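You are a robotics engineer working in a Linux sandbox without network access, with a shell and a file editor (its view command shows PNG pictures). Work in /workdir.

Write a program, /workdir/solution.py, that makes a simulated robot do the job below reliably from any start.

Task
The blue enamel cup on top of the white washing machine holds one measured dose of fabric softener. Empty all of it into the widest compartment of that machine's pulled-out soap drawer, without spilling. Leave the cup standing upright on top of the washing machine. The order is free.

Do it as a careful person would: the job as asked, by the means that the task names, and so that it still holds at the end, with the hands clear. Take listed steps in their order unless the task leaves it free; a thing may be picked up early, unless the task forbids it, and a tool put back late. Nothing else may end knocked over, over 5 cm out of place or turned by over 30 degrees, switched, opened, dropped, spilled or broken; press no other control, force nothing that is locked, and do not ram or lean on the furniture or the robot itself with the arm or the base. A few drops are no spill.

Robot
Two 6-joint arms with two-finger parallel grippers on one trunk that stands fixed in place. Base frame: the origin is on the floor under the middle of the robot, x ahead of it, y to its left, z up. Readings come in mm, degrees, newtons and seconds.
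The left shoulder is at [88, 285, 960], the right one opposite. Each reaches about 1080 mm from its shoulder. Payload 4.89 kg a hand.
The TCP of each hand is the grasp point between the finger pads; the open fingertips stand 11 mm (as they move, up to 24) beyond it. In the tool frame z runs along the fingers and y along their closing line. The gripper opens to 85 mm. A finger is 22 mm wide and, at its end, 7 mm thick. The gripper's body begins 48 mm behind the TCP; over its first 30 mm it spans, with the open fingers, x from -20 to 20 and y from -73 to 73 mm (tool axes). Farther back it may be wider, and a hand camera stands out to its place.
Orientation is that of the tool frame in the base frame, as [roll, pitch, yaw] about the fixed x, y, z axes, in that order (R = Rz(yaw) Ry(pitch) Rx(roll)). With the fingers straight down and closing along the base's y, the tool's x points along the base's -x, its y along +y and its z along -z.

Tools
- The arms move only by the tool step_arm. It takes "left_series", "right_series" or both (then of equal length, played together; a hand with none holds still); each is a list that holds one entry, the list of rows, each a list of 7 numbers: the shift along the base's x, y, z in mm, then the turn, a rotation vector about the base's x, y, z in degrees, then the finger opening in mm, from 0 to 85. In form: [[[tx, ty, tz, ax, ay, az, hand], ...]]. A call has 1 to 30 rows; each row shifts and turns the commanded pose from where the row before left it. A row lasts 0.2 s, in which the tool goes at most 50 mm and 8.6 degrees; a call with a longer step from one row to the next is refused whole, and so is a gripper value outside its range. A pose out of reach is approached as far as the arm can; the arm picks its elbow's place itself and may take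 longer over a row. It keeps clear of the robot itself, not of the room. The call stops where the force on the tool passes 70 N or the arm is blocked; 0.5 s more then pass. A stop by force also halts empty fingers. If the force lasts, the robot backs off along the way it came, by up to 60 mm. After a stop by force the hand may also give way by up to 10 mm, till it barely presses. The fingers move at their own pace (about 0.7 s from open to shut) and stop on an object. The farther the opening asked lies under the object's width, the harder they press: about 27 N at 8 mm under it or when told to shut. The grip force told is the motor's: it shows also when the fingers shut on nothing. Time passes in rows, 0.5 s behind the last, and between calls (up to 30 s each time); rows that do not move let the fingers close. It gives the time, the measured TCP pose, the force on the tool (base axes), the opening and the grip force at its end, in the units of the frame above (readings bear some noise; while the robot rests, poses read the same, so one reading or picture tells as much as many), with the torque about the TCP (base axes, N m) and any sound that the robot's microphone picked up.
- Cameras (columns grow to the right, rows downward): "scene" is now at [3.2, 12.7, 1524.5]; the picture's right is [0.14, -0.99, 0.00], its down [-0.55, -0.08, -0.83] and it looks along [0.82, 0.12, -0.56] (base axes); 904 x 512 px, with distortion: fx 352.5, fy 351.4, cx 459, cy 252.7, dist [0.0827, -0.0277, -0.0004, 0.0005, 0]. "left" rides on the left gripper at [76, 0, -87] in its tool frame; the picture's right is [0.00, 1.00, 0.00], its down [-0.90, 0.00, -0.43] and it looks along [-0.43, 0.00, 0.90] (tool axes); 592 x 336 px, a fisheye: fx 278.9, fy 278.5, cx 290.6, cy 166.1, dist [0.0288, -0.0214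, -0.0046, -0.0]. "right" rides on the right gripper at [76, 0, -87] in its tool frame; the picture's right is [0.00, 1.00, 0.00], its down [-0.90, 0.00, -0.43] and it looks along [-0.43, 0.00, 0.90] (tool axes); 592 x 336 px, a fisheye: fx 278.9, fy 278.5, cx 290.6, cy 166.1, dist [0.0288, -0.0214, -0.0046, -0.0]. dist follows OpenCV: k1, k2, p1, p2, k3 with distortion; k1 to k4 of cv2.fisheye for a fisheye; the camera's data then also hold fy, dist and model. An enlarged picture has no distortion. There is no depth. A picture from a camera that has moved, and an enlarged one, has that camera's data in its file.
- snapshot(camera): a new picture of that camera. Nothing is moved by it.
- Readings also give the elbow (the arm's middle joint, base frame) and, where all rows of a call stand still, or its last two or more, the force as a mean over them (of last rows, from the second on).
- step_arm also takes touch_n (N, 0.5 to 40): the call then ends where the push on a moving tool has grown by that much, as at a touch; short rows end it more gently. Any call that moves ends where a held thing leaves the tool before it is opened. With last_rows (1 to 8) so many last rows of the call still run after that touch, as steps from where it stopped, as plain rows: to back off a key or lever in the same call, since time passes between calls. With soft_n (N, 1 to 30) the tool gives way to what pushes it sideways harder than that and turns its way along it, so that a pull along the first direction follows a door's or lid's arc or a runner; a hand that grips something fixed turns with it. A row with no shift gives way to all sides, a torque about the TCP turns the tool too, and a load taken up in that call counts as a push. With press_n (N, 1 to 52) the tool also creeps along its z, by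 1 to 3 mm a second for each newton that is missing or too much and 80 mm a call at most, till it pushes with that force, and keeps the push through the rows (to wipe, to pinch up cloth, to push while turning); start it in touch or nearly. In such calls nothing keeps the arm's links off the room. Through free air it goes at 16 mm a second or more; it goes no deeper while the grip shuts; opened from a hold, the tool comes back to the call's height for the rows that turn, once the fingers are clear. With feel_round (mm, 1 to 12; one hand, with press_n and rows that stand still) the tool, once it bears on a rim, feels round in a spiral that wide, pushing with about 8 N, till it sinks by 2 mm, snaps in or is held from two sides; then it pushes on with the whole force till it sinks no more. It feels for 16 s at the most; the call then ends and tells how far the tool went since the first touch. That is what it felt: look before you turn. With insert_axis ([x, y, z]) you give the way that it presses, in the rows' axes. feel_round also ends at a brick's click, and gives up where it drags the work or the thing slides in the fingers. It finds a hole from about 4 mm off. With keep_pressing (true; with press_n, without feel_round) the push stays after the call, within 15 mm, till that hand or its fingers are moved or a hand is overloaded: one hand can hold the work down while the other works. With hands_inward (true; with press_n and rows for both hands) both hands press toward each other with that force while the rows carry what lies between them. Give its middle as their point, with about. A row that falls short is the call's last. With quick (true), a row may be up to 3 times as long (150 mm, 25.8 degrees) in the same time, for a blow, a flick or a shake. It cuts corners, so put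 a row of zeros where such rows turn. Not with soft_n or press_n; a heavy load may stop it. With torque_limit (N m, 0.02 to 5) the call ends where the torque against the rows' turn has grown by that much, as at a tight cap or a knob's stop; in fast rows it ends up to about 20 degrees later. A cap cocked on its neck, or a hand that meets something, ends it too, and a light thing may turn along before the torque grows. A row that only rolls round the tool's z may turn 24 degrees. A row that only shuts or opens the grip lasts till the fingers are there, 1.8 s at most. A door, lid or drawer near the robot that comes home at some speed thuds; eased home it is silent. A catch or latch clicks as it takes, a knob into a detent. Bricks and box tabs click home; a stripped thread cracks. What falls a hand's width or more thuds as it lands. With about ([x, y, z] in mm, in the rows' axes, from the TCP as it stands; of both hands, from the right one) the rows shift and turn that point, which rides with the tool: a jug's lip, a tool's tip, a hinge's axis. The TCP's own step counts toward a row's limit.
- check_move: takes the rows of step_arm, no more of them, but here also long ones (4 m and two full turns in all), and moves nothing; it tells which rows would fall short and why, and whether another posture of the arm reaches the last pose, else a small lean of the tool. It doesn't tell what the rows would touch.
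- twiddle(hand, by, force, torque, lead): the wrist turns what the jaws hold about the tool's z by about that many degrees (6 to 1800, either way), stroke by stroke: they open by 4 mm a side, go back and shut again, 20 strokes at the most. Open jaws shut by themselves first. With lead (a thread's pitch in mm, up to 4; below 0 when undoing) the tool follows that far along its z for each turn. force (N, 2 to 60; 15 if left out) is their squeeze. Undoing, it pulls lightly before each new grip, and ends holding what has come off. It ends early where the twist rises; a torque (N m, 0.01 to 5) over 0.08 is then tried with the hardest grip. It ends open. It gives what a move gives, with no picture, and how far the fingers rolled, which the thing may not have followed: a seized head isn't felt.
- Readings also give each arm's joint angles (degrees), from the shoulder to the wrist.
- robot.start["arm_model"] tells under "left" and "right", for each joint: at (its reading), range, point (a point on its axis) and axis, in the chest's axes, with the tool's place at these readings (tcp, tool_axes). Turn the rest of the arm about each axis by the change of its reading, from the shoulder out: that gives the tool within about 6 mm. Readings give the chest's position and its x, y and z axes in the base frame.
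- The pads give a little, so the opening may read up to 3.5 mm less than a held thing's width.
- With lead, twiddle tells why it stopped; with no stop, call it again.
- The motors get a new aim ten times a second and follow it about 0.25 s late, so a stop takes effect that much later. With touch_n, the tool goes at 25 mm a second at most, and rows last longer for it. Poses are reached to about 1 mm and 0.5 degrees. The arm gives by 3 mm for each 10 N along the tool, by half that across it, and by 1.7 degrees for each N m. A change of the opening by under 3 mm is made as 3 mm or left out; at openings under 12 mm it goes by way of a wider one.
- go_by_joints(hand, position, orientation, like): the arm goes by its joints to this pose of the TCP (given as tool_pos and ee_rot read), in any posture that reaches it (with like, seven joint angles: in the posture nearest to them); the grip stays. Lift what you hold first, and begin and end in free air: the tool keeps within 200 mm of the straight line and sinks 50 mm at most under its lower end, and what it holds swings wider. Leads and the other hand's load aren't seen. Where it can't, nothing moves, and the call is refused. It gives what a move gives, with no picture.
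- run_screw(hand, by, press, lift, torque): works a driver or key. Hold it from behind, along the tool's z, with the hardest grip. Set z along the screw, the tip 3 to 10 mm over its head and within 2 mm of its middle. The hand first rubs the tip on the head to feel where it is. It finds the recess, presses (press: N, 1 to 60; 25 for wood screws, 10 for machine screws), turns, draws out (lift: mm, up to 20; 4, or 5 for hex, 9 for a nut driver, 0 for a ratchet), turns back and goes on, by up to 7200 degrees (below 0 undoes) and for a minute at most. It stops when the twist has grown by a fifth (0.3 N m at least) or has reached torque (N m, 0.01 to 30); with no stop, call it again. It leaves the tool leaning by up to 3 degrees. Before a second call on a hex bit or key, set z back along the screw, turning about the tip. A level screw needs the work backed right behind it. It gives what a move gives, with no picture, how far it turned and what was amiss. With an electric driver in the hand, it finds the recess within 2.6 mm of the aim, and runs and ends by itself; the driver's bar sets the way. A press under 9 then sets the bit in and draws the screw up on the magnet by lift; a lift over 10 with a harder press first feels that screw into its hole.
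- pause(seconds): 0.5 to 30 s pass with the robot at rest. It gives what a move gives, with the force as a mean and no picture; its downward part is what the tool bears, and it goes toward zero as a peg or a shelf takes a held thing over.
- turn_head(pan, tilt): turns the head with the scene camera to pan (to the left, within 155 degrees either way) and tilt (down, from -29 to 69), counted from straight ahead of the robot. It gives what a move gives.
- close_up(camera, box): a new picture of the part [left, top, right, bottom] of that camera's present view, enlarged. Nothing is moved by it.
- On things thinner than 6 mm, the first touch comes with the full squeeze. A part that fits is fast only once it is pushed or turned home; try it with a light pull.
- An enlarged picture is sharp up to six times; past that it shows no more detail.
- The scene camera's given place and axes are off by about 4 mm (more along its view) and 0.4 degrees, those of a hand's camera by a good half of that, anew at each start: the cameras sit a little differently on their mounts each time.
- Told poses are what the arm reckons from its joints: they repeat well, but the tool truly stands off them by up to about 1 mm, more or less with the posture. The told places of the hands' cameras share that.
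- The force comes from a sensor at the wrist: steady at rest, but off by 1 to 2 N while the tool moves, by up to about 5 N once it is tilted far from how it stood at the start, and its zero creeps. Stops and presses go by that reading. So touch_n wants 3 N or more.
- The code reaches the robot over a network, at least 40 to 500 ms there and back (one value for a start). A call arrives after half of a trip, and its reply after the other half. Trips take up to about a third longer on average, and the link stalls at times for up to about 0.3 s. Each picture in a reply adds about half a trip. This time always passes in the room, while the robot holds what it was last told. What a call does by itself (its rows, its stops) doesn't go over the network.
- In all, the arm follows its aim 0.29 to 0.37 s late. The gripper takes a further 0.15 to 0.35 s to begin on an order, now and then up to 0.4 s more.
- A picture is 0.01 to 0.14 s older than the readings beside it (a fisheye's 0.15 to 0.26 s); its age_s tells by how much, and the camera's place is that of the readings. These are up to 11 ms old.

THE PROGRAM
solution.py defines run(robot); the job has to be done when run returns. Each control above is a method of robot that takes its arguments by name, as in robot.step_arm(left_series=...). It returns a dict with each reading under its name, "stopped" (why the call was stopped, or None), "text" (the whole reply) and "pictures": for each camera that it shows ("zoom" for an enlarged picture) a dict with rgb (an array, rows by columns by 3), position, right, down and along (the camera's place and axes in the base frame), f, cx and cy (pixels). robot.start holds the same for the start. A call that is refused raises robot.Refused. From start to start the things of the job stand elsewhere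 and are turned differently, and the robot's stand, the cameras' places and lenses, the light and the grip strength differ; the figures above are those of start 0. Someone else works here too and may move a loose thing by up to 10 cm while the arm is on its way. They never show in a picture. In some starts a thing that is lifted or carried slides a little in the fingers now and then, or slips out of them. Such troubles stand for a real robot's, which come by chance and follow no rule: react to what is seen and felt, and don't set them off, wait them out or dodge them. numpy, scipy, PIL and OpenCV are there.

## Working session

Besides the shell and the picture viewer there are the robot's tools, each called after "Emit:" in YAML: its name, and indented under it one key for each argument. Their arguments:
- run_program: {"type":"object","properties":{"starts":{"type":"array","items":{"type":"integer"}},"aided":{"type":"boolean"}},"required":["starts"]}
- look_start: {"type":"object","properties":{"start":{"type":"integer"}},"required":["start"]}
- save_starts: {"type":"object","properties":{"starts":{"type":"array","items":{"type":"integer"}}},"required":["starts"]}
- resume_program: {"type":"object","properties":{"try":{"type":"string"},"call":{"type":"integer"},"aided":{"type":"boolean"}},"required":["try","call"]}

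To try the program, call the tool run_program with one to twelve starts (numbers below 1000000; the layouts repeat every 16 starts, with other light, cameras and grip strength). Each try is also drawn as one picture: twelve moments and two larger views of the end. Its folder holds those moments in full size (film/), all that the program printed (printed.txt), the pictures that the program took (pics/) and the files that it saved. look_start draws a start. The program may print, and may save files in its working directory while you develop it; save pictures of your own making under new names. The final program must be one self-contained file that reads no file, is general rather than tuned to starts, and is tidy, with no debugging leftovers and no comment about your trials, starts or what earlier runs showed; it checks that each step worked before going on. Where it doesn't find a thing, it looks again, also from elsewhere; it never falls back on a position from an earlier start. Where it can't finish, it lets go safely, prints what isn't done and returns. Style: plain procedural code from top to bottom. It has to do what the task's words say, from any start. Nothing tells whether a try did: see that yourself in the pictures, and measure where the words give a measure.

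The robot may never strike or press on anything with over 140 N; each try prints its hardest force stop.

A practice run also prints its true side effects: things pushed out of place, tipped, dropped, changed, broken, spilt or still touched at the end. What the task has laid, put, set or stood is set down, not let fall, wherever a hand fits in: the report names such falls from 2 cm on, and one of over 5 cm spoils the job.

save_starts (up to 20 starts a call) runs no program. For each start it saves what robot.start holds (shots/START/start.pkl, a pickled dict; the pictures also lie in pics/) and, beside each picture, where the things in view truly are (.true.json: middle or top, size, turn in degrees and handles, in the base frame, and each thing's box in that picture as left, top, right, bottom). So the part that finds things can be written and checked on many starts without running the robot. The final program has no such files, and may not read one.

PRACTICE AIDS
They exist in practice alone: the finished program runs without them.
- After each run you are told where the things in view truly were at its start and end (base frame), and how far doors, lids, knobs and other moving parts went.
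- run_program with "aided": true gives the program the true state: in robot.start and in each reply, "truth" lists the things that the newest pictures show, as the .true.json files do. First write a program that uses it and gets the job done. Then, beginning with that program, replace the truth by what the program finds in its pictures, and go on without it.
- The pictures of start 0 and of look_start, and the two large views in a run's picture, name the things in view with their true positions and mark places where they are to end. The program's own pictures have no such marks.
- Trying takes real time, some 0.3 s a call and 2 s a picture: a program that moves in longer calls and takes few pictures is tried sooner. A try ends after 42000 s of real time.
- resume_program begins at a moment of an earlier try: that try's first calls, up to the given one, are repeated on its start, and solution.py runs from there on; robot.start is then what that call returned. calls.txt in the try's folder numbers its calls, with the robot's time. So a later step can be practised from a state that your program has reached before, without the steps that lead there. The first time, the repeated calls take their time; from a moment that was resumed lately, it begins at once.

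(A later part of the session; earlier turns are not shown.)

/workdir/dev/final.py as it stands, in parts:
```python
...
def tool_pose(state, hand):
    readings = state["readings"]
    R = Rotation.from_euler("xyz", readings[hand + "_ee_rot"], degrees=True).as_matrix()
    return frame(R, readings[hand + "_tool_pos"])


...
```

```bash
cd /workdir; sed -n 400,800p dev/final.py; cat dev/wrap.py
```

```text
    radii = FOOT_R + (CUP_R - FOOT_R) * rise
    radii[2] -= 2.5 * np.clip((z - CUP_H) / 10, 0, 1)
    points = np.stack([radii * np.cos(angles), radii * np.sin(angles), 2.5 + (CUP_H - 2.5) * rise], -1)
    return points @ cup[:3, :3].T + cup[:3, 3]


def nudged(cup, change):
    """The cup shifted along its x, y and z, and leant about its x and y at the height of the grip."""
    R = Rotation.from_rotvec([change[3], change[4], 0], degrees=True).as_matrix()
    return cup @ frame(R, change[:3] + GRIP_H * (UP - R @ UP))


def fit_cup(picture, cup, spread, search):
    searches = np.maximum(pixels_per_mm(picture, cup) * search * np.array([1, 0.6, 0.3, 0.15, 0]), 2.5)
    change, share = fit_outline(picture, lambda c: cup_outline(nudged(cup, c), picture["position"]), spread, searches)
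    return nudged(cup, change), share


def fit_standing_cup(picture, cup, search):
    fitted, share = fit_cup(picture, cup, [search, search, 2, 0.3, 0.3], search)
    return frame(cup[:3, :3], [*fitted[:2, 3], TOP_Z]), share


def fit_held_cup(picture, tool, grip):
    """The grip as the hand's camera shows it: the cup may have slid and leant between the pads."""
    to_fingers = frame(turn("z", heading(grip[:3, 1]) - 90))
    cup = tool @ np.linalg.inv(grip) @ to_fingers
    for slips in (itertools.product([0], (0, -9, -18, 9), (0, -12, 12)), itertools.product((0, -6, 6), (0, -5, 5), [0])):
        guesses = [nudged(cup, np.array([ahead, 0, up, 0, lean])) for ahead, up, lean in slips]
        fits = [fit_cup(picture, guess, [8, 2, 8, 3, 8], 6) for guess in guesses]
        cup, share = max(fits, key=lambda fit: fit[1] + 0.04 * close_to(fit[0], cup, 4, 3))
    return to_fingers @ np.linalg.inv(cup) @ tool, share


def stroke(shape, pixels, width):
    points = np.round(16 * pixels).astype(np.int32)
    return cv2.polylines(np.zeros(shape, np.uint8), [points], False, 1, max(round(width), 1), shift=4) > 0


def handle_scores(picture, cup, yaws):
    """For each heading, how much of a handle shows: as enamel beside the cup, or by its edges before the wall."""
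    red, scale = log_colours(picture)[..., 0], pixels_per_mm(picture, cup)
    ring = turn("z", np.arange(0, 360, 5))[:, :, 0]
    rims = project(picture, place(cup, np.r_[FOOT_R * ring, CUP_R * ring + CUP_H * UP]))
    hull = cv2.convexHull(rims.astype(np.float32))[:, 0]
    body = cv2.fillConvexPoly(np.zeros(red.shape, np.uint8), np.round(16 * hull).astype(np.int32), 1, shift=4) > 0
    border = stroke(red.shape, np.r_[hull, hull[:1]], 1.5 * scale)
    colour = (1.5 * colour_masks(picture)[0] - 0.5) * ~(body | border)
    edges = (np.clip(5 * scale * np.hypot(*np.gradient(red)), 0, 1) - 0.4) * (body & ~border)
    scores = []
    for handle in place(frame(turn("z", yaws), cup[:3, 3]), HANDLE):
        outer, inner = (stroke(red.shape, project(picture, handle), width * scale) for width in (12, 9))
        in_front = (handle[0] - cup[:3, 3])[:2] @ (picture["position"] - handle[0])[:2] > 0
        scores.append(colour[inner].sum() + in_front * edges[outer & ~inner].sum())
    return np.array(scores) / scale ** 2


# ---------------------------------------------------------------- moving and looking

def tool_pose(state, hand):
    readings = state["readings"]
    R = Rotation.from_euler("xyz", readings[hand + "_ee_rot"], degrees=True).as_matrix()
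    return frame(R, readings[hand + "_tool_pos"])


def parked(hand):
    return frame(turn("y", 180), PARK[hand])


def series(hand, path, opening):
    rows = [np.r_[difference(A, B) + (opening,)].tolist() for A, B in zip(path, path[1:])]
    return {hand + "_series": [rows]}


def move(robot, state, hand, poses, opening, mm=40, degrees=7, **options):
    """Takes the tool through the poses, and tells whether it arrived."""
    path = subdivided([tool_pose(state, hand), *poses], mm, degrees)
    for first in range(1, len(path), 30):
        part = [tool_pose(state, hand), *path[first:first + 30]]
        state["readings"] = robot.step_arm(**series(hand, part, opening), **options)
        if state["readings"]["stopped"] or not close_to(tool_pose(state, hand), part[-1], 4, 2.5):
            return False
    return True


def set_fingers(robot, state, hand, opening):
    state["readings"] = robot.step_arm(**series(hand, [np.eye(4)] * 3, opening))


def travel(robot, state, hand, target):
    """Takes the open hand to target, high enough to keep clear of the room, and tells whether it arrived."""
    start = tool_pose(state, hand)
    if close_to(start, target, 3, 2):
        return True
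    ways = [[backed(start, first), backed(target, last), target] for first in (0, 60, 140) for last in (0, 60, 140)]
    margins = [min(arm_margin(state, hand, subdivided([start, *way], 30, 10)), 25) for way in ways]
    return max(margins) > 0 and move(robot, state, hand, ways[np.argmax(margins)], OPEN)


def park(robot, state):
    for hand in SIDE:
        if not travel(robot, state, hand, parked(hand)):
            raise Unfinished(f"the {hand} arm finds no way back")


def zoom(robot, camera, picture, point, half):
    """An enlarged picture of the part of the camera's view that lies round point, half mm up and down."""
    rows, columns = picture["rgb"].shape[:2]
    high = np.clip(picture["f"] * half / np.linalg.norm(point - picture["position"]), rows / 12, rows / 2)
    size = high * np.array([columns / rows, 1])
    middle = np.clip(project(picture, point), size, [columns, rows] - size)
    return robot.close_up(camera=camera, box=np.r_[middle - size, middle + size].astype(int).tolist())["pictures"]["zoom"]


def head_views(robot, state):
    """Yields the head's picture and its enlarged middle, for one direction of the head after the other."""
    for pan, tilt in HEAD_POSES:
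        state["readings"] = robot.turn_head(pan=pan, tilt=tilt)
        scene = robot.snapshot(camera="scene")["pictures"]["scene"]
        yield scene, zoom(robot, "scene", scene, scene["position"] + 1000 * scene["along"], 400)


def hand_view(robot, state, hand, calibrate=False):
    """A picture of the hand's camera, its place corrected by where it sees the open fingers."""
    state["readings"] = robot.snapshot(camera=hand)
    picture, tool = state["readings"]["pictures"][hand], tool_pose(state, hand)
    if calibrate:
        offset, share = fit_outline(picture, lambda c: pad_outline(tool @ frame(p=c)), [5, 5, 5], [24, 16, 10, 6, 4, 2.5])
        if share > 0.8:
            state["camera offset"][hand] = offset
    return dict(picture, position=picture["position"] - tool[:3, :3] @ state["camera offset"][hand])


# ---------------------------------------------------------------- the steps of the job

def find_machine(robot, state):
    for _, picture in head_views(robot, state):
        ahead = picture["position"] + picture["along"] * (TOP_Z - picture["position"][2]) / picture["along"][2]
        machine, score = match_machine(picture, frame(p=ahead * [1, 1, 0]), DRAWER_EDGES + FAR_EDGES,
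                                       400, np.arange(-81, 82, 3), 5)
        if score > 0.36:
            state["machine"], state["boxes"] = machine, ROOM
            return
    raise Unfinished("the washing machine with its open drawer was not found")


def drawer_views(robot, state):
    """Yields enlarged pictures of the drawer from above, from one side after the other."""
    for hand, yaw in (("left", 75), ("left", 90), ("right", 90)):
        if hand == "right":
            park(robot, state)
        if travel(robot, state, hand, state["machine"] @ frame(turn("z", yaw) @ turn("y", 172), [0, -115, 1040])):
            picture = hand_view(robot, state, hand, calibrate=True)
            enlarged = zoom(robot, hand, picture, state["machine"][:3] @ [0, -90, RIM_Z, 1], 100)
            yield dict(enlarged, position=picture["position"])


def measure_drawer(robot, state):
    for picture in drawer_views(robot, state):
        machine, score = match_machine(picture, state["machine"], DRAWER_EDGES + NEAR_EDGES,
                                       30, np.arange(-4, 4.1, 0.5), 1)
        left, right = compartment = widest_compartment(picture, machine)
        if score > 0.45 and 70 < right - left < 110:
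            walls = [[-DRAWER_HALF - 2, -185, 740, left + 2, 0, RIM_Z], [right - 2, -185, 740, DRAWER_HALF + 2, 0, RIM_Z]]
            state["machine"], state["compartment"], state["boxes"] = machine, compartment, np.r_[ROOM, walls]
            state["dry floor"] = floor_roughness(picture, machine, compartment)
            return
    raise Unfinished("the drawer's widest compartment was not made out")


def find_cup(robot, state):
    """The standing cup as the head sees it, and how well each heading in yaws suits its handle."""
    park(robot, state)
    for scene, picture in head_views(robot, state):
        spot, score = search_bottle(picture, state["machine"])
        if score > 0.45:
            state["bottle"] = spot
        spot, score = search_cup(picture, state["machine"])
        if score > 0.5:
            picture = zoom(robot, "scene", scene, spot + CUP_H / 2 * UP, 120)
            cup, share = fit_standing_cup(picture, frame(p=spot), 10)
            if share > 0.5:
                return cup, handle_scores(picture, cup, YAWS)
    raise Unfinished("the cup was not found standing on the machine")


def choose_plan(robot, state, cup):
    """The best plan that the robot itself confirms to be in reach."""
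    for hand, grip, pour in itertools.islice(plans(state, cup), 60):
        cups = [cup, shifted(cup, CARRY * UP), *pour_path(state, np.linspace(0, FULL_TILT + 3, 13), *pour)]
        path = [tool_pose(state, hand), backed(cup @ grip, FAR), *(cups @ grip)]
        if "every row is in reach" in robot.check_move(**series(hand, path, OPEN))["text"]:
            return hand, grip, pour
    raise Unfinished("no way was found to take the cup and pour from it")


def plan_holds(state, cup, hand, grip, pour):
    way_in = np.array([backed(cup @ grip, back) for back in (FAR, NEAR, 0)])
    return arm_margin(state, hand, way_in) > 4 and can_carry(state, hand, cup, grip, pour, 4)


def approach_cup(robot, state):
    """Brings an open hand before the cup, by a plan that suits what its camera shows from there.

    Gives the cup's pose and the plan, or None where the cup is not where the head saw it.
    """
    cup, scores = find_cup(robot, state)
    for _ in range(3):
        cup = frame(turn("z", YAWS[scores.argmax()]), cup[:3, 3])
        hand, grip, pour = choose_plan(robot, state, cup)
        other = "left" if hand == "right" else "right"
        if not (travel(robot, state, other, parked(other)) and travel(robot, state, hand, backed(cup @ grip, FAR))):
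            return None
        picture = hand_view(robot, state, hand, calibrate=True)
        spot, score = search_cup(picture, state["machine"])
        if score < 0.4 or np.linalg.norm(spot - cup[:3, 3]) > 35:
            return None
        cup, share = fit_standing_cup(picture, frame(cup[:3, :3], spot), 10)
        if share < 0.55:
            return None
        spot, score = search_bottle(picture, state["machine"])
        if score > 0.75:
            state["bottle"] = spot
        scores = scores + handle_scores(picture, cup, YAWS)
        if abs(wrap(YAWS[scores.argmax()] - heading(cup[:3, 0]))) <= 6 and plan_holds(state, cup, hand, grip, pour):
            return cup, (hand, grip, pour)
    return None


def take_cup(robot, state, cup, hand, grip):
    """Closes the fingers round the standing cup, and tells whether they hold it."""
    for _ in range(3):
        if not move(robot, state, hand, [backed(cup @ grip, NEAR)], OPEN, mm=15):
            return False
        cup, share = fit_standing_cup(hand_view(robot, state, hand, calibrate=True), cup, 6)
        if share < 0.55:
            return False
        if close_to(tool_pose(state, hand), backed(cup @ grip, NEAR), 2.5, 2.5):
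            break
    if not move(robot, state, hand, [cup @ grip], OPEN, mm=5, touch_n=6):
        return False
    seen, share = fit_cup(hand_view(robot, state, hand), cup, [5, 5, 2, 1, 1], 5)
    if share < 0.4 or not close_to(seen, cup, 7, 5):
        return False
    set_fingers(robot, state, hand, HOLD)
    state["hand"], state["grip"], state["home"] = hand, grip, cup
    return check_hold(robot, state)


def holding(state):
    return "hand" in state and abs(state["readings"][state["hand"] + "_opening"] - 2 * CUP_R) < 8


def held_cup(state):
    return tool_pose(state, state["hand"]) @ np.linalg.inv(state["grip"])


def check_hold(robot, state):
    """Measures anew how the cup sits in the fingers, and tells whether it sits firmly."""
    picture = hand_view(robot, state, state["hand"])
    if not holding(state):
        return False
    grip, share = fit_held_cup(picture, tool_pose(state, state["hand"]), state["grip"])
    if share > 0.4:
        state["grip"] = grip
    return share > 0.4 and np.hypot(*grip[:2, 3]) < 14 and grip[2, 3] < CUP_H - 3


def carry(robot, state, cups, mm=25, degrees=6):
    """Takes the held cup through the poses, and tells whether it arrived and still sits firmly."""
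    if not holding(state):
        return False
    arrived = move(robot, state, state["hand"], np.array(cups) @ state["grip"], HOLD, mm, degrees)
    return check_hold(robot, state) and arrived


def tilt_cup(robot, state, pour, first, last, step, rest=0):
    tilts = np.linspace(first, last, int(abs(last - first) / step) + 2)[1:]
    return carry(robot, state, pour_path(state, np.r_[tilts, [last] * rest], *pour), 40, 7.5)


def pour_out(robot, state, pour):
    """Carries the cup to the drawer, tips it out and brings it back. Tells whether it was tipped far enough."""
    lifted, upright = shifted(state["home"], CARRY * UP), pour_path(state, 0, *pour)
    if not carry(robot, state, [lifted], mm=7):
        return False
    emptied = False
    if carry(robot, state, [upright]) and tilt_cup(robot, state, pour, 0, DRY_TILT, 4):
        for _ in range(3):
            tilt_cup(robot, state, pour, tilt_of(held_cup(state)), FULL_TILT, 2.8, rest=5)
            emptied = holding(state) and tilt_of(held_cup(state)) > EMPTY_TILT
            if emptied or not holding(state):
                break
    if emptied:
        state["readings"] = robot.pause(seconds=1.5)
    if tilt_of(held_cup(state)) > 20:
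        tilt_cup(robot, state, pour, tilt_of(held_cup(state)), 0, 5)
    carry(robot, state, [lifted])
    return emptied


def put_down(robot, state):
    """Lowers the held cup onto its place until it stands."""
    hand, home = state["hand"], state["home"]
    for _ in range(3):
        if holding(state) and not close_to(held_cup(state), shifted(home, 3 * UP), 6, 2.5):
            carry(robot, state, [shifted(home, 7 * UP)], mm=7, degrees=3)
    for _ in range(3):
        if holding(state):
            move(robot, state, hand, [shifted(home, -6 * UP) @ state["grip"]], HOLD, mm=2, touch_n=3.5)
            check_hold(robot, state)
        if not holding(state) or held_cup(state)[2, 3] < TOP_Z + 3:
            break
    if holding(state) and np.linalg.norm(held_cup(state)[:3, 3] - home[:3, 3]) > 25:
        raise Unfinished("the cup could not be brought back, and is kept in the hand so that it does not fall")


def withdraw(robot, state, hand):
    """Draws the empty hand back from the cup. Shut fingers rise out of it before they open."""
    state.pop("hand", None)
    opening = state["readings"][hand + "_opening"]
    if opening < 2 * CUP_R - 8:
        move(robot, state, hand, [shifted(tool_pose(state, hand), 30 * UP)], opening, mm=10)
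    set_fingers(robot, state, hand, OPEN)
    tool = tool_pose(state, hand)
    move(robot, state, hand, [backed(tool, np.clip((TOP_Z + 140 - tool[2, 3]) / 0.67, 0, FAR))], OPEN, mm=12)


def check_cup_stands(robot, state, hand):
    """The hand looks whether the cup stands upright on the machine; where it is in doubt, the head has to find it."""
    picture = hand_view(robot, state, hand)
    spot, score = search_cup(picture, state["machine"])
    cup, share = fit_cup(picture, frame(p=spot), [10, 10, 5, 5, 5], 10)
    if score < 0.4 or share < 0.55 or tilt_of(cup) > 6:
        find_cup(robot, state)


def softener_arrived(robot, state):
    return any(floor_roughness(picture, state["machine"], state["compartment"]) > 1.5 * state["dry floor"] + 0.004
               for picture in drawer_views(robot, state))


def do_job(robot, state):
    for hand in SIDE:
        if not move(robot, state, hand, [parked(hand)], OPEN):
            raise Unfinished(f"the {hand} arm could not be taken out of the view")
    find_machine(robot, state)
    measure_drawer(robot, state)
    for _ in range(8):
        found = approach_cup(robot, state)
        if found is None:
            continue
        cup, (hand, grip, pour) = found
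        emptied = take_cup(robot, state, cup, hand, grip) and pour_out(robot, state, pour)
        state["pours"] += emptied
        if holding(state):
            put_down(robot, state)
        withdraw(robot, state, hand)
        if emptied:
            check_cup_stands(robot, state, hand)
            if softener_arrived(robot, state):
                return
        if state["pours"] == 2:
            raise Unfinished("no softener is seen in the compartment")
    raise Unfinished("the cup could not be taken and kept in the fingers")


def run(robot):
    state = {"readings": robot.start, "camera offset": {hand: np.zeros(3) for hand in SIDE}, "pours": 0}
    try:
        do_job(robot, state)
    except Unfinished as trouble:
        print(f"Not done: {trouble}. The cup has {'' if state['pours'] else 'not '}been tipped out.")
        return
    for hand in SIDE:
        travel(robot, state, hand, parked(hand))
    print("Done: the softener is in the widest compartment and the cup stands on the machine.")


# ---- development wrapper
LOG = []
np.set_printoptions(precision=1, suppress=True, linewidth=200)
def _log(state, *a):
    LOG.append("%6.1f " % state["readings"]["t"] + " ".join(str(x) for x in a))
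    open("log.txt", "w").write("\n".join(LOG) + "\n")
def _wrap(name, note):
    f = globals()[name]
    def g(robot, state, *a, **k):
        r = f(robot, state, *a, **k)
        n = note(state, r, a, k)
        if n is not None: _log(state, name, *n)
        return r
    globals()[name] = g
def _g(g): return np.array([g[:2,3]@(turn('z',heading(g[:3,1])-90)[:2,0]),g[:2,3]@(turn('z',heading(g[:3,1])-90)[:2,1]),g[2,3],np.degrees(np.arcsin(-g[2,2]))])
SH = {}
for _n in ("fit_held_cup", "fit_standing_cup", "floor_roughness", "match_machine"):
    def _mk(n, f):
        def g(*a, **k):
            r = f(*a, **k); SH[n] = r
            if n == "fit_standing_cup": LOG.append("         standing %s share %.2f" % (r[0][:2, 3], r[1]))
            if n == "floor_roughness": LOG.append("         roughness %.1f" % (1000 * r))
            if n == "match_machine": LOG.append("         machine %s %.1f score %.2f" % (r[0][:2, 3], heading(r[0][:3, 0]), r[1]))
            return r
        return g
    globals()[_n] = _mk(_n, globals()[_n])
_wrap("move", lambda s, r, a, k: None if r else (a[0], "FALSE", s["readings"]["stopped"], *difference(tool_pose(s, a[0]), a[1][-1]), s["readings"][a[0] + "_force"], [l[:150] for l in s["readings"]["text"].split("\n") if "reach" in l or "sound" in l]))
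_wrap("travel", lambda s, r, a, k: None if r else (a[0], "FALSE"))
_wrap("measure_drawer", lambda s, r, a, k: (s["compartment"], s["camera offset"]))
_wrap("find_cup", lambda s, r, a, k: (r[0][:2, 3], YAWS[r[1].argmax()], round(r[1].max()), "bottle", s.get("bottle")))
_wrap("choose_plan", lambda s, r, a, k: (r[0], "appr %.0f" % heading(r[1][:3, 2]), r[2]))
_wrap("approach_cup", lambda s, r, a, k: (r is not None, s.get("bottle")))
_wrap("take_cup", lambda s, r, a, k: (r,))
_wrap("check_hold", lambda s, r, a, k: (r, "open", s["readings"][s["hand"] + "_opening"], s["readings"][s["hand"] + "_grip_force"], "grip", _g(s["grip"]), "share %.2f" % SH.get("fit_held_cup", [0, 0])[1], "tilt %.0f" % tilt_of(held_cup(s)), "foot", held_cup(s)[:3, 3]))
_wrap("pour_out", lambda s, r, a, k: (r,))
_wrap("put_down", lambda s, r, a, k: (s["readings"][s["hand"] + "_force"],))
_wrap("softener_arrived", lambda s, r, a, k: (r,))
_do_job = do_job
def do_job(robot, state):
    class Spy:
        Refused = robot.Refused
        def __getattr__(self, n):
            f = getattr(robot, n)
            if n != "check_move": return f
            def g(**k):
                r = f(**k)
                if "every row is in reach" not in r["text"]: LOG.append("         check_move " + r["text"][:200].replace("\n", " | "))
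                return r
            return g
    _do_job(Spy(), state)
    if PEEK:
        home = state["home"]
        poses = [frame(turn("z", y) @ turn("y", 90 + p), home[:3, 3] + 215 * UP + turn("z", y)[:, 0] * a) for p, a in ((80, 60), (72, 40), (65, 20), (58, 0)) for y in (0, -20, 20, -40, 40)]
        for T in poses:
            if arm_margin(state, "left", subdivided([tool_pose(state, "left"), T], 30, 10)) > 15 and travel(robot, state, "left", T):
                p = hand_view(robot, state, "left"); zoom(robot, "left", p, home[:3, 3] + 40 * UP, 50); break
PEEK = True
```

```bash
cd /workdir; python - <<'E'
s=open('dev/final.py').read()
old='''    state["readings"] = robot.snapshot(camera=hand)
    picture, tool = state["readings"]["pictures"][hand], tool_pose(state, hand)
'''
new='''    picture, tool = robot.snapshot(camera=hand)["pictures"][hand], tool_pose(state, hand)
'''
assert old in s
open('dev/final.py','w').write(s.replace(old,new))
E
cat dev/final.py dev/wrap.py > solution.py; python -c "import ast;ast.parse(open('solution.py').read())"
```

```text
(no output)
```

Emit:
run_program:
  starts: [58,72]

```text
start 58: the program ran to its end; ended at 120 s after 78 calls; force stops 0; side effects: none; picture: runs/012_start58/film.png
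truly, at the start (base frame, mm): enamel cup middle [988.0, -24.0, 890.0], turned 149.0 degrees; washing machine soap drawer middle [701.0, 2.0, 770.0], slid to 200.0 (shut 0.0, open 200.0); washing machine top top [1114.0, 152.0, 850.0], turned -45.0 degrees; tumble dryer power button middle [561.0, 278.0, 760.0], slid to -0.0 (shut 0.0, open 2.0); tumble dryer start button middle [635.0, 204.0, 760.0], slid to -0.0 (shut 0.0, open 2.0); tumble dryer program dial middle [446.0, 382.0, 776.0], turned to 0.0 degrees (shut 0.0, open 315.0)
truly, at the end (base frame, mm): enamel cup middle [988.0, -25.0, 890.0], turned 149.0 degrees; washing machine soap drawer middle [701.0, 2.0, 770.0], slid to 200.0 (shut 0.0, open 200.0); washing machine top top [1114.0, 152.0, 850.0], turned -45.0 degrees; face cloth middle [511.0, 622.0, 853.0], its own corners [[329.0, 608.0, 853.0], [517.0, 445.0, 853.0], [685.0, 634.0, 853.0], [496.0, 797.0, 853.0]], 100% lying open; tumble dryer program dial middle [446.0, 382.0, 776.0], turned to 0.0 degrees (shut 0.0, open 315.0); tumble dryer water tank middle [375.0, 570.0, 768.0], slid to 0.0 (shut 0.0, open 200.0); hand towel middle [670.0, -702.0, 1094.0], its own corners [[763.0, -595.0, 977.0], [565.0, -782.0, 981.0], [580.0, -803.0, 978.0], [778.0, -617.0, 982.0]], 15% lying open
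truly, parts that move: washing machine soap drawer slides from 0 (shut) to 200 (open) mm: 200 at the start, 200 to 200 on the way, 200 at the end; tumble dryer power button slides from 0 (shut) to 2 (open) mm: -0 at the start, -0 to -0 on the way, -0 at the end; tumble dryer start button slides from 0 (shut) to 2 (open) mm: -0 at the start, -0 to -0 on the way, -0 at the end; tumble dryer program dial turns from 0 (shut) to 315 (open) degrees: 0 at the start, 0 to 0 on the way, 0 at the end; tumble dryer water tank slides from 0 (shut) to 200 (open) mm: 0 at the start, 0 to 0 on the way, 0 at the end; washing machine program dial turns from 0 (shut) to 315 (open) degrees: 0 at the start, 0 to 0 on the way, 0 at the end; washing machine power button slides from 0 (shut) to 2 (open) mm: -0 at the start, -0 to -0 on the way, -0 at the end; washing machine start button slides from 0 (shut) to 2 (open) mm: -0 at the start, -0 to -0 on the way, -0 at the end
Done: the softener is in the widest compartment and the cup stands on the machine.

start 72: the program ran to its end; ended at 108 s after 55 calls; force stops 0; side effects: none; picture: runs/012_start72/film.png
truly, at the start (base frame, mm): enamel cup middle [834.0, 174.0, 890.0], turned -146.0 degrees; washing machine soap drawer middle [666.0, 37.0, 770.0], slid to 200.0 (shut 0.0, open 200.0); washing machine top top [1078.0, 187.0, 850.0], turned -45.0 degrees
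truly, at the end (base frame, mm): enamel cup middle [834.0, 175.0, 890.0], turned -146.0 degrees; washing machine soap drawer middle [666.0, 37.0, 770.0], slid to 200.0 (shut 0.0, open 200.0); washing machine top top [1078.0, 187.0, 850.0], turned -45.0 degrees; hand towel middle [635.0, -667.0, 1094.0], its own corners [[728.0, -560.0, 977.0], [530.0, -747.0, 981.0], [545.0, -768.0, 978.0], [743.0, -582.0, 982.0]], 15% lying open; face cloth middle [476.0, 658.0, 853.0], its own corners [[293.0, 644.0, 853.0], [482.0, 480.0, 853.0], [649.0, 669.0, 853.0], [461.0, 833.0, 853.0]], 100% lying open; tumble dryer program dial middle [411.0, 418.0, 776.0], turned to 0.0 degrees (shut 0.0, open 315.0)
truly, parts that move: washing machine soap drawer slides from 0 (shut) to 200 (open) mm: 200 at the start, 200 to 200 on the way, 200 at the end; tumble dryer program dial turns from 0 (shut) to 315 (open) degrees: 0 at the start, 0 to 0 on the way, 0 at the end; washing machine program dial turns from 0 (shut) to 315 (open) degrees: 0 at the start, 0 to 0 on the way, 0 at the end; tumble dryer start button slides from 0 (shut) to 2 (open) mm: -0 at the start, -0 to -0 on the way, -0 at the end; tumble dryer power button slides from 0 (shut) to 2 (open) mm: -0 at the start, -0 to -0 on the way, -0 at the end; washing machine power button slides from 0 (shut) to 2 (open) mm: -0 at the start, -0 to -0 on the way, -0 at the end; clothes peg arm turns from 0 (shut) to 18 (open) degrees: -0 at the start, -0 to -0 on the way, -0 at the end; spray bottle trigger turns from 0 (shut) to 20 (open) degrees: -0 at the start, -0 to -0 on the way, -0 at the end
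Done: the softener is in the widest compartment and the cup stands on the machine.
```

```bash
cd /workdir; for s in 58 72; do echo == $s; cat runs/012_start$s/log.txt; ls runs/012_start$s runs/012_start$s/pics | tr '\n' ' '; done
```

```text
== 58
         machine [785.1  91.3] -45.0 score 0.52
         machine [786.5  87.1] -45.5 score 0.80
         roughness 4.3
  12.9 measure_drawer [-86.  -1.] {'left': array([-0.8,  1.6,  1.3]), 'right': array([0., 0., 0.])}
         standing [1006.  -31.] share 0.80
  20.8 find_cup [1006.  -31.] 150 135 bottle [1119.5  162.   850. ]
         check_move left hand would fall short: row 16 (row 16: the arm would meet the robot's body; short by 5.0 mm and 6.0 degrees; no clear posture reaches the last pose from here; it does with the tool turned by [5.0
         check_move left hand would fall short: row 16 (row 16: the arm would meet the robot's body; short by 5.0 mm and 6.0 degrees; no clear posture reaches the last pose from here; it does with the tool turned by [5.0
         check_move left hand would fall short: row 16 (row 16: the arm would meet the robot's body; short by 5.0 mm and 6.0 degrees; no clear posture reaches the last pose from here; it does with the tool turned by [5.0
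         check_move left hand would fall short: row 16 (row 16: the arm would meet the robot's body; short by 5.0 mm and 6.0 degrees; no clear posture reaches the last pose from here; it does with the tool turned by [5.0
         check_move left hand would fall short: row 16 (row 16: the arm would meet the robot's body; short by 5.0 mm and 6.0 degrees; no clear posture reaches the last pose from here; it does with the tool turned by [5.0
         check_move left hand would fall short: row 16 (row 16: the arm would meet the robot's body; short by 5.0 mm and 6.0 degrees; no clear posture reaches the last pose from here; it does with the tool turned by [5.0
         check_move left hand would fall short: row 16 (row 16: the arm would meet the robot's body; short by 5.0 mm and 6.0 degrees; no clear posture reaches the last pose from here; it does with the tool turned by [5.0
         check_move left hand would fall short: row 16 (row 16: the arm would meet the robot's body; short by 5.0 mm and 6.0 degrees; no clear posture reaches the last pose from here; it does with the tool turned by [5.0
         check_move left hand would fall short: row 16 (row 16: the arm would meet the robot's body; short by 5.0 mm and 6.0 degrees; no clear posture reaches the last pose from here; it does with the tool turned by [5.0
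         check_move left hand would fall short: row 16 (row 16: the arm would meet the robot's body; short by 5.0 mm and 6.0 degrees; no clear posture reaches the last pose from here; it does with the tool turned by [5.0
         check_move left hand would fall short: row 16 (row 16: the arm would meet the robot's body; short by 5.0 mm and 6.0 degrees; no clear posture reaches the last pose from here; it does with the tool turned by [5.0
         check_move left hand would fall short: row 16 (row 16: the arm would meet the robot's body; short by 5.0 mm and 6.0 degrees; no clear posture reaches the last pose from here; it does with the tool turned by [5.0
         check_move left hand would fall short: row 16 (row 16: the arm would meet the robot's body; short by 5.0 mm and 6.0 degrees; no clear posture reaches the last pose from here; it does with the tool turned by [5.0
         check_move left hand would fall short: row 16 (row 16: the arm would meet the robot's body; short by 5.0 mm and 6.0 degrees; no clear posture reaches the last pose from here; it does with the tool turned by [5.0
         check_move left hand would fall short: row 16 (row 16: the arm would meet the robot's body; short by 5.0 mm and 6.0 degrees; no clear posture reaches the last pose from here; it does with the tool turned by [5.0
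         check_move left hand would fall short: row 16 (row 16: the arm would meet the robot's body; short by 5.0 mm and 6.0 degrees; no clear posture reaches the last pose from here; it does with the tool turned by [5.0
         check_move left hand would fall short: row 16 (row 16: the arm would meet the robot's body; short by 5.0 mm and 6.0 degrees; no clear posture reaches the last pose from here; it does with the tool turned by [5.0
         check_move left hand would fall short: row 16 (row 16: the arm would meet the robot's body; short by 5.0 mm and 6.0 degrees; no clear posture reaches the last pose from here; it does with the tool turned by [5.0
         check_move left hand would fall short: row 16 (row 16: the arm would meet the robot's body; short by 5.0 mm and 6.0 degrees; no clear posture reaches the last pose from here; it does with the tool turned by [5.0
         check_move left hand would fall short: row 16 (row 16: the arm would meet the robot's body; short by 5.0 mm and 6.0 degrees; no clear posture reaches the last pose from here; it does with the tool turned by [5.0
         check_move left hand would fall short: row 16 (row 16: the arm would meet the robot's body; short by 5.0 mm and 6.0 degrees; no clear posture reaches the last pose from here; it does with the tool turned by [5.0
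         check_move left hand would fall short: row 16 (row 16: the arm would meet the robot's body; short by 5.0 mm and 6.0 degrees; no clear posture reaches the last pose from here; it does with the tool turned by [5.0
         check_move left hand would fall short: row 16 (row 16: the arm would meet the robot's body; short by 5.0 mm and 6.0 degrees; no clear posture reaches the last pose from here; it does with the tool turned by [5.0
         check_move left hand would fall short: row 16 (row 16: the arm would meet the robot's body; short by 5.0 mm and 6.0 degrees; no clear posture reaches the last pose from here; it does with the tool turned by [5.0
         check_move left hand would fall short: row 16 (row 16: the arm would meet the robot's body; short by 5.0 mm and 6.0 degrees; no clear posture reaches the last pose from here; it does with the tool turned by [5.0
         check_move left hand would fall short: row 16 (row 16: the arm would meet the robot's body; short by 5.0 mm and 6.0 degrees; no clear posture reaches the last pose from here; it does with the tool turned by [5.0
         check_move left hand would fall short: row 16 (row 16: the arm would meet the robot's body; short by 5.0 mm and 6.0 degrees; no clear posture reaches the last pose from here; it does with the tool turned by [5.0
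  20.8 choose_plan right appr -155 [-170.    0.   90.    6.]
         standing [1004.8  -34.6] share 0.85
  46.1 approach_cup True [1115.9  158.5  850. ]
         standing [1004.1  -34.2] share 0.89
  53.8 check_hold True open 79.2 41.7 grip [-0.   0.  62.8 41.1] share 0.78 tilt 1 foot [1004.   -33.4  850.4]
  53.8 take_cup True
  55.8 check_hold True open 79.2 42.0 grip [ 0.1  0.1 62.3 41.3] share 0.78 tilt 0 foot [1003.2  -35.4  869.1]
  60.2 check_hold True open 79.2 41.6 grip [-0.7  0.7 62.9 40.3] share 0.78 tilt 1 foot [650.2  69.8 870.4]
  66.0 check_hold True open 79.2 41.6 grip [ 0.5 -0.2 63.3 41.4] share 0.78 tilt 41 foot [736.4 100.7 876.1]
  73.3 check_hold True open 79.2 41.7 grip [ 1.8  0.5 63.1 43. ] share 0.71 tilt 106 foot [722.7  85.3 885.8]
  83.8 check_hold True open 79.2 41.9 grip [-1.1  0.6 63.  40.3] share 0.80 tilt 3 foot [650.5  70.6 870.3]
  88.2 check_hold True open 79.2 41.6 grip [ 0.1  0.3 62.9 41.5] share 0.76 tilt 1 foot [1003.   -35.2  869.9]
  88.2 pour_out True
  90.0 check_hold True open 79.2 42.4 grip [-0.4  0.3 62.6 41.1] share 0.78 tilt 1 foot [1004.1  -33.   857.9]
  92.6 move right FALSE stopped in row 7 (right hand): the force on the tool changed by as much as was asked; the commanded pose now lies on the row's line, as far along as the tool got [-0.1  0.3 -6.8] [-0.  -0.2 -0.2] [-2.2, -2.8, 0.0] []
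  92.6 check_hold True open 79.2 41.3 grip [-0.   0.1 62.4 41.6] share 0.76 tilt 0 foot [1004.1  -34.4  851. ]
  92.6 put_down [-2.2, -2.8, 0.0]
 101.5 move left FALSE None [ 49.4 -76.  -25.3] [ 0.4 -1.4  4.7] [0.3, 0.0, -0.1] ['left hand out of reach, approached as far as the arm can: row 14 (row 14: the arm would meet the other arm; short by 16.0 mm and 1.0 degrees)']
 101.5 travel left FALSE
 102.8 move left FALSE None [ 49.5 -76.4 -25.4] [ 0.6 -1.2 19.7] [0.4, 0.2, 0.2] ['left hand out of reach, approached as far as the arm can: row 2 (row 2: the arm would meet the other arm; short by 31.0 mm and 7.0 degrees)']
 102.8 travel left FALSE
         roughness 43.6
 115.4 softener_arrived True
runs/012_start58: calls.txt film film.png log.txt pics printed.txt solution.py  runs/012_start58/pics: 000_left.json 000_left.png 000_right.json 000_right.png 000_scene.json 000_scene.png 005_scene.json 005_scene.png 006_zoom.json 006_zoom.png 009_left.json 009_left.png 010_zoom.json 010_zoom.png 014_scene.json 014_scene.png 015_zoom.json 015_zoom.png 016_zoom.json 016_zoom.png 049_right.json 049_right.png 051_right.json 051_right.png 054_right.json 054_right.png 056_right.json 056_right.png 058_right.json 058_right.png 061_right.json 061_right.png 064_right.json 064_right.png 067_right.json 067_right.png 072_right.json 072_right.png 075_right.json 075_right.png 077_right.json 077_right.png 079_right.json 079_right.png 083_right.json 083_right.png 091_right.json 091_right.png 092_zoom.json 092_zoom.png == 72
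         machine [765.8 129.9] -45.0 score 0.50
         machine [748.9 122.9] -45.0 score 0.78
         roughness 2.0
  12.6 measure_drawer [-86.  -1.] {'left': array([-1.9,  0.6,  3.4]), 'right': array([0., 0., 0.])}
         standing [862.1 189.5] share 0.82
  19.8 find_cup [862.1 189.5] -147 53 bottle [1091.8  112.3  850. ]
  19.8 choose_plan right appr 175 [160.   0.  90.   6.]
         standing [851.  184.7] share 0.96
  32.1 approach_cup True [1091.8  112.3  850. ]
         standing [849.7 184.5] share 0.96
  39.0 check_hold True open 80.8 39.7 grip [ 0.7  0.8 63.  42.3] share 0.71 tilt 1 foot [848.8 184.4 850.8]
  39.0 take_cup True
  40.7 check_hold True open 80.8 40.3 grip [-0.7  0.8 63.2 41. ] share 0.72 tilt 2 foot [849.9 184.6 869.5]
  44.0 check_hold True open 80.8 39.9 grip [-0.7  1.1 63.9 40.7] share 0.77 tilt 0 foot [611.7 105.  869.6]
  49.7 check_hold True open 80.8 40.3 grip [ 0.5  0.5 63.3 41.8] share 0.73 tilt 41 foot [698.4 134.4 875.6]
  56.8 check_hold True open 80.8 40.1 grip [ 1.2  1.5 63.8 42.4] share 0.68 tilt 107 foot [685.4 121.1 887. ]
  67.0 check_hold True open 80.8 39.8 grip [ 0.2  0.6 63.1 41.5] share 0.77 tilt 1 foot [613.  105.3 870.4]
  70.1 check_hold True open 80.8 39.9 grip [-0.8  0.9 63.4 41.1] share 0.74 tilt 1 foot [850.  183.9 869.4]
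  70.1 pour_out True
  71.7 check_hold True open 80.8 39.5 grip [-0.   1.3 63.3 41.7] share 0.73 tilt 1 foot [850.3 184.7 857.3]
  74.1 move right FALSE stopped in row 7 (right hand): the force on the tool changed by as much as was asked; the commanded pose now lies on the row's line, as far along as the tool got [ 0.3  0.4 -7.2] [-0.6  0.1 -0.1] [0.2, 0.1, -0.5] []
  74.1 check_hold True open 80.8 39.5 grip [ 0.9  1.1 62.8 42.7] share 0.71 tilt 1 foot [849.6 184.9 851.7]
  74.1 put_down [0.2, 0.1, -0.5]
  82.0 move left FALSE None [  85.1 -137.7  -49.6] [ 0.7 -2.6  9.6] [0.0, 0.1, 0.1] ['left hand out of reach, approached as far as the arm can: row 11 (row 11: the arm would meet the other arm; short by 16.0 mm and 1.0 degrees)']
  82.0 travel left FALSE
  83.2 move left FALSE None [  84.4 -137.9  -50.6] [ 1.1 -2.4 24.6] [-0.1, -0.1, -0.1] ['left hand out of reach, approached as far as the arm can: row 2 (row 2: the arm would meet the other arm; short by 34.0 mm and 5.0 degrees)']
  83.2 travel left FALSE
         roughness 18.3
  95.0 softener_arrived True
runs/012_start72: calls.txt film film.png log.txt pics printed.txt solution.py  runs/012_start72/pics: 000_left.json 000_left.png 000_right.json 000_right.png 000_scene.json 000_scene.png 005_scene.json 005_scene.png 006_zoom.json 006_zoom.png 009_left.json 009_left.png 010_zoom.json 010_zoom.png 014_scene.json 014_scene.png 015_zoom.json 015_zoom.png 016_zoom.json 016_zoom.png 020_right.json 020_right.png 023_right.json 023_right.png 025_right.json 025_right.png 028_right.json 028_right.png 030_right.json 030_right.png 033_right.json 033_right.png 036_right.json 036_right.png 039_right.json 039_right.png 044_right.json 044_right.png 046_right.json 046_right.png 049_right.json 049_right.png 051_right.json 051_right.png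 055_right.json 055_right.png 063_right.json 063_right.png 064_zoom.json 064_zoom.png 066_left.json 066_left.png 067_zoom.json 067_zoom.png 
```

View /workdir/runs/012_start58/film.png

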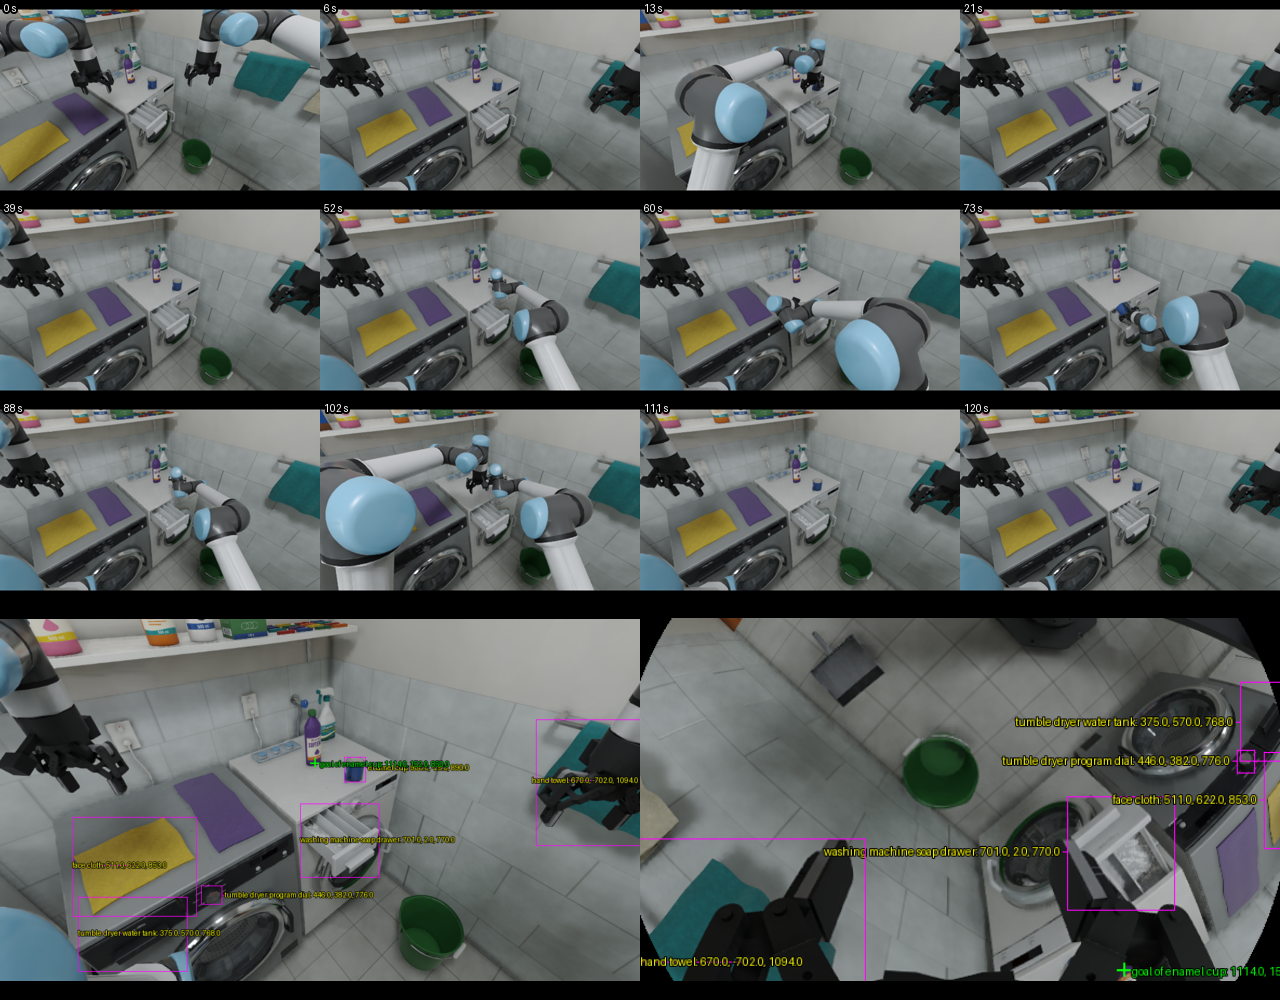

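View /workdir/runs/012_start72/film.png

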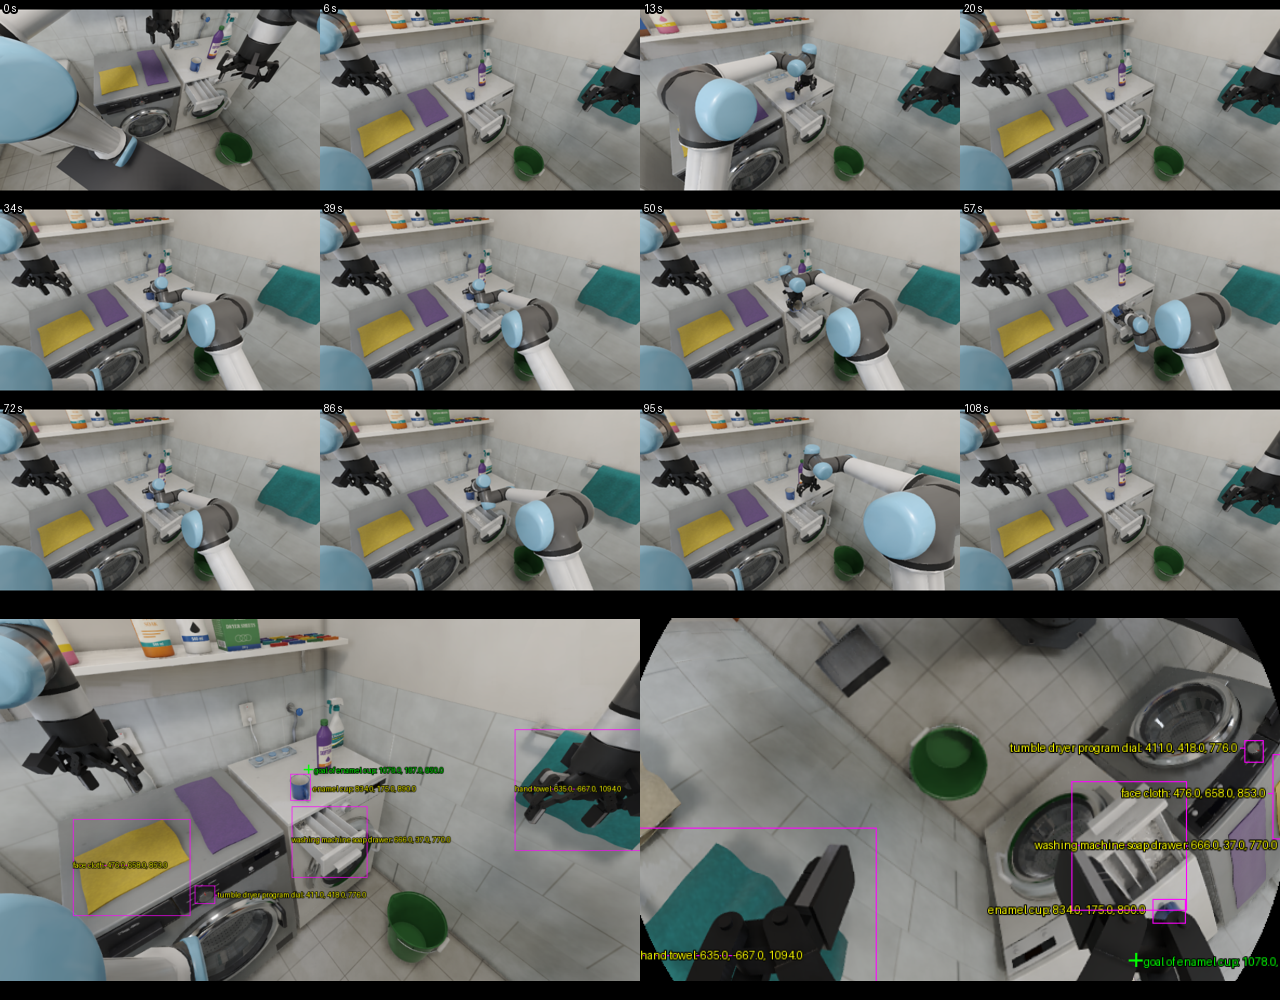

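```bash
cd /workdir; cat dev/mont.py; python - <<'E'
from PIL import Image
fs=['runs/012_start58/pics/010_zoom.png','runs/012_start58/pics/092_zoom.png','runs/012_start58/pics/067_right.png','runs/012_start72/pics/064_zoom.png','runs/012_start72/pics/067_zoom.png','runs/012_start72/pics/039_right.png']
W=Image.new('RGB',(592*3,592*2))
for i,f in enumerate(fs):
    W.paste(Image.open(f),(592*(i%3),592*(i//3)))
W.save('pics/m.png')
E
ls -la --time-style=full-iso runs/012_start58 runs/012_start72 | head -30
```

```text
import sys
from PIL import Image, ImageDraw
def mont(files,out,cols=3,w=592):
    ims=[Image.open(f).convert('RGB') for f in files]
    ims=[i.resize((w,int(i.height*w/i.width))) for i in ims]
    rows=[ims[i:i+cols] for i in range(0,len(ims),cols)]
    M=Image.new('RGB',(cols*w,sum(max(i.height for i in r) for r in rows)));y=0;k=0
    for r in rows:
        for j,i in enumerate(r):
            M.paste(i,(j*w,y));ImageDraw.Draw(M).text((j*w+3,y+3),files[k].split('/')[-1],fill='yellow');k+=1
        y+=max(i.height for i in r)
    M.save(out)
if __name__=='__main__': mont(sys.argv[4:],sys.argv[1],int(sys.argv[2]),int(sys.argv[3]))
runs/012_start58:
total 1508
drwxr-xr-x  4 agent agent    4096 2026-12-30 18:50:27.492021481 +0000 .
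drwxr-xr-x 33 agent agent    4096 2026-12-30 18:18:53.987941616 +0000 ..
-rw-r--r--  1 agent agent    1531 1970-01-01 00:00:00.000000000 +0000 calls.txt
drwxr-xr-x  2 agent agent    4096 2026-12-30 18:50:27.432021478 +0000 film
-rw-r--r--  1 agent agent 1462271 1970-01-01 00:00:00.000000000 +0000 film.png
-rw-r--r--  1 agent agent    8359 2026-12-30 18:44:50.405117396 +0000 log.txt
drwxr-xr-x  2 agent agent    4096 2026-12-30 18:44:50.367875549 +0000 pics
-rw-r--r--  1 agent agent      83 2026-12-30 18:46:47.688012210 +0000 printed.txt
-rw-r--r--  1 agent agent   41310 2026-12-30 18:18:54.005169703 +0000 solution.py

runs/012_start72:
total 1524
drwxr-xr-x  4 agent agent    4096 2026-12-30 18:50:45.856022255 +0000 .
drwxr-xr-x 33 agent agent    4096 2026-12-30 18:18:53.987941616 +0000 ..
-rw-r--r--  1 agent agent    1034 1970-01-01 00:00:00.000000000 +0000 calls.txt
drwxr-xr-x  2 agent agent    4096 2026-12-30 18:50:45.812022253 +0000 film
-rw-r--r--  1 agent agent 1483484 1970-01-01 00:00:00.000000000 +0000 film.png
-rw-r--r--  1 agent agent    2374 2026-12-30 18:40:28.681591217 +0000 log.txt
drwxr-xr-x  2 agent agent    4096 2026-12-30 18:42:39.604380200 +0000 pics
-rw-r--r--  1 agent agent      83 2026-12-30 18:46:47.652012208 +0000 printed.txt
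-rw-r--r--  1 agent agent   41310 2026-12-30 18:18:53.735941605 +0000 solution.py
```

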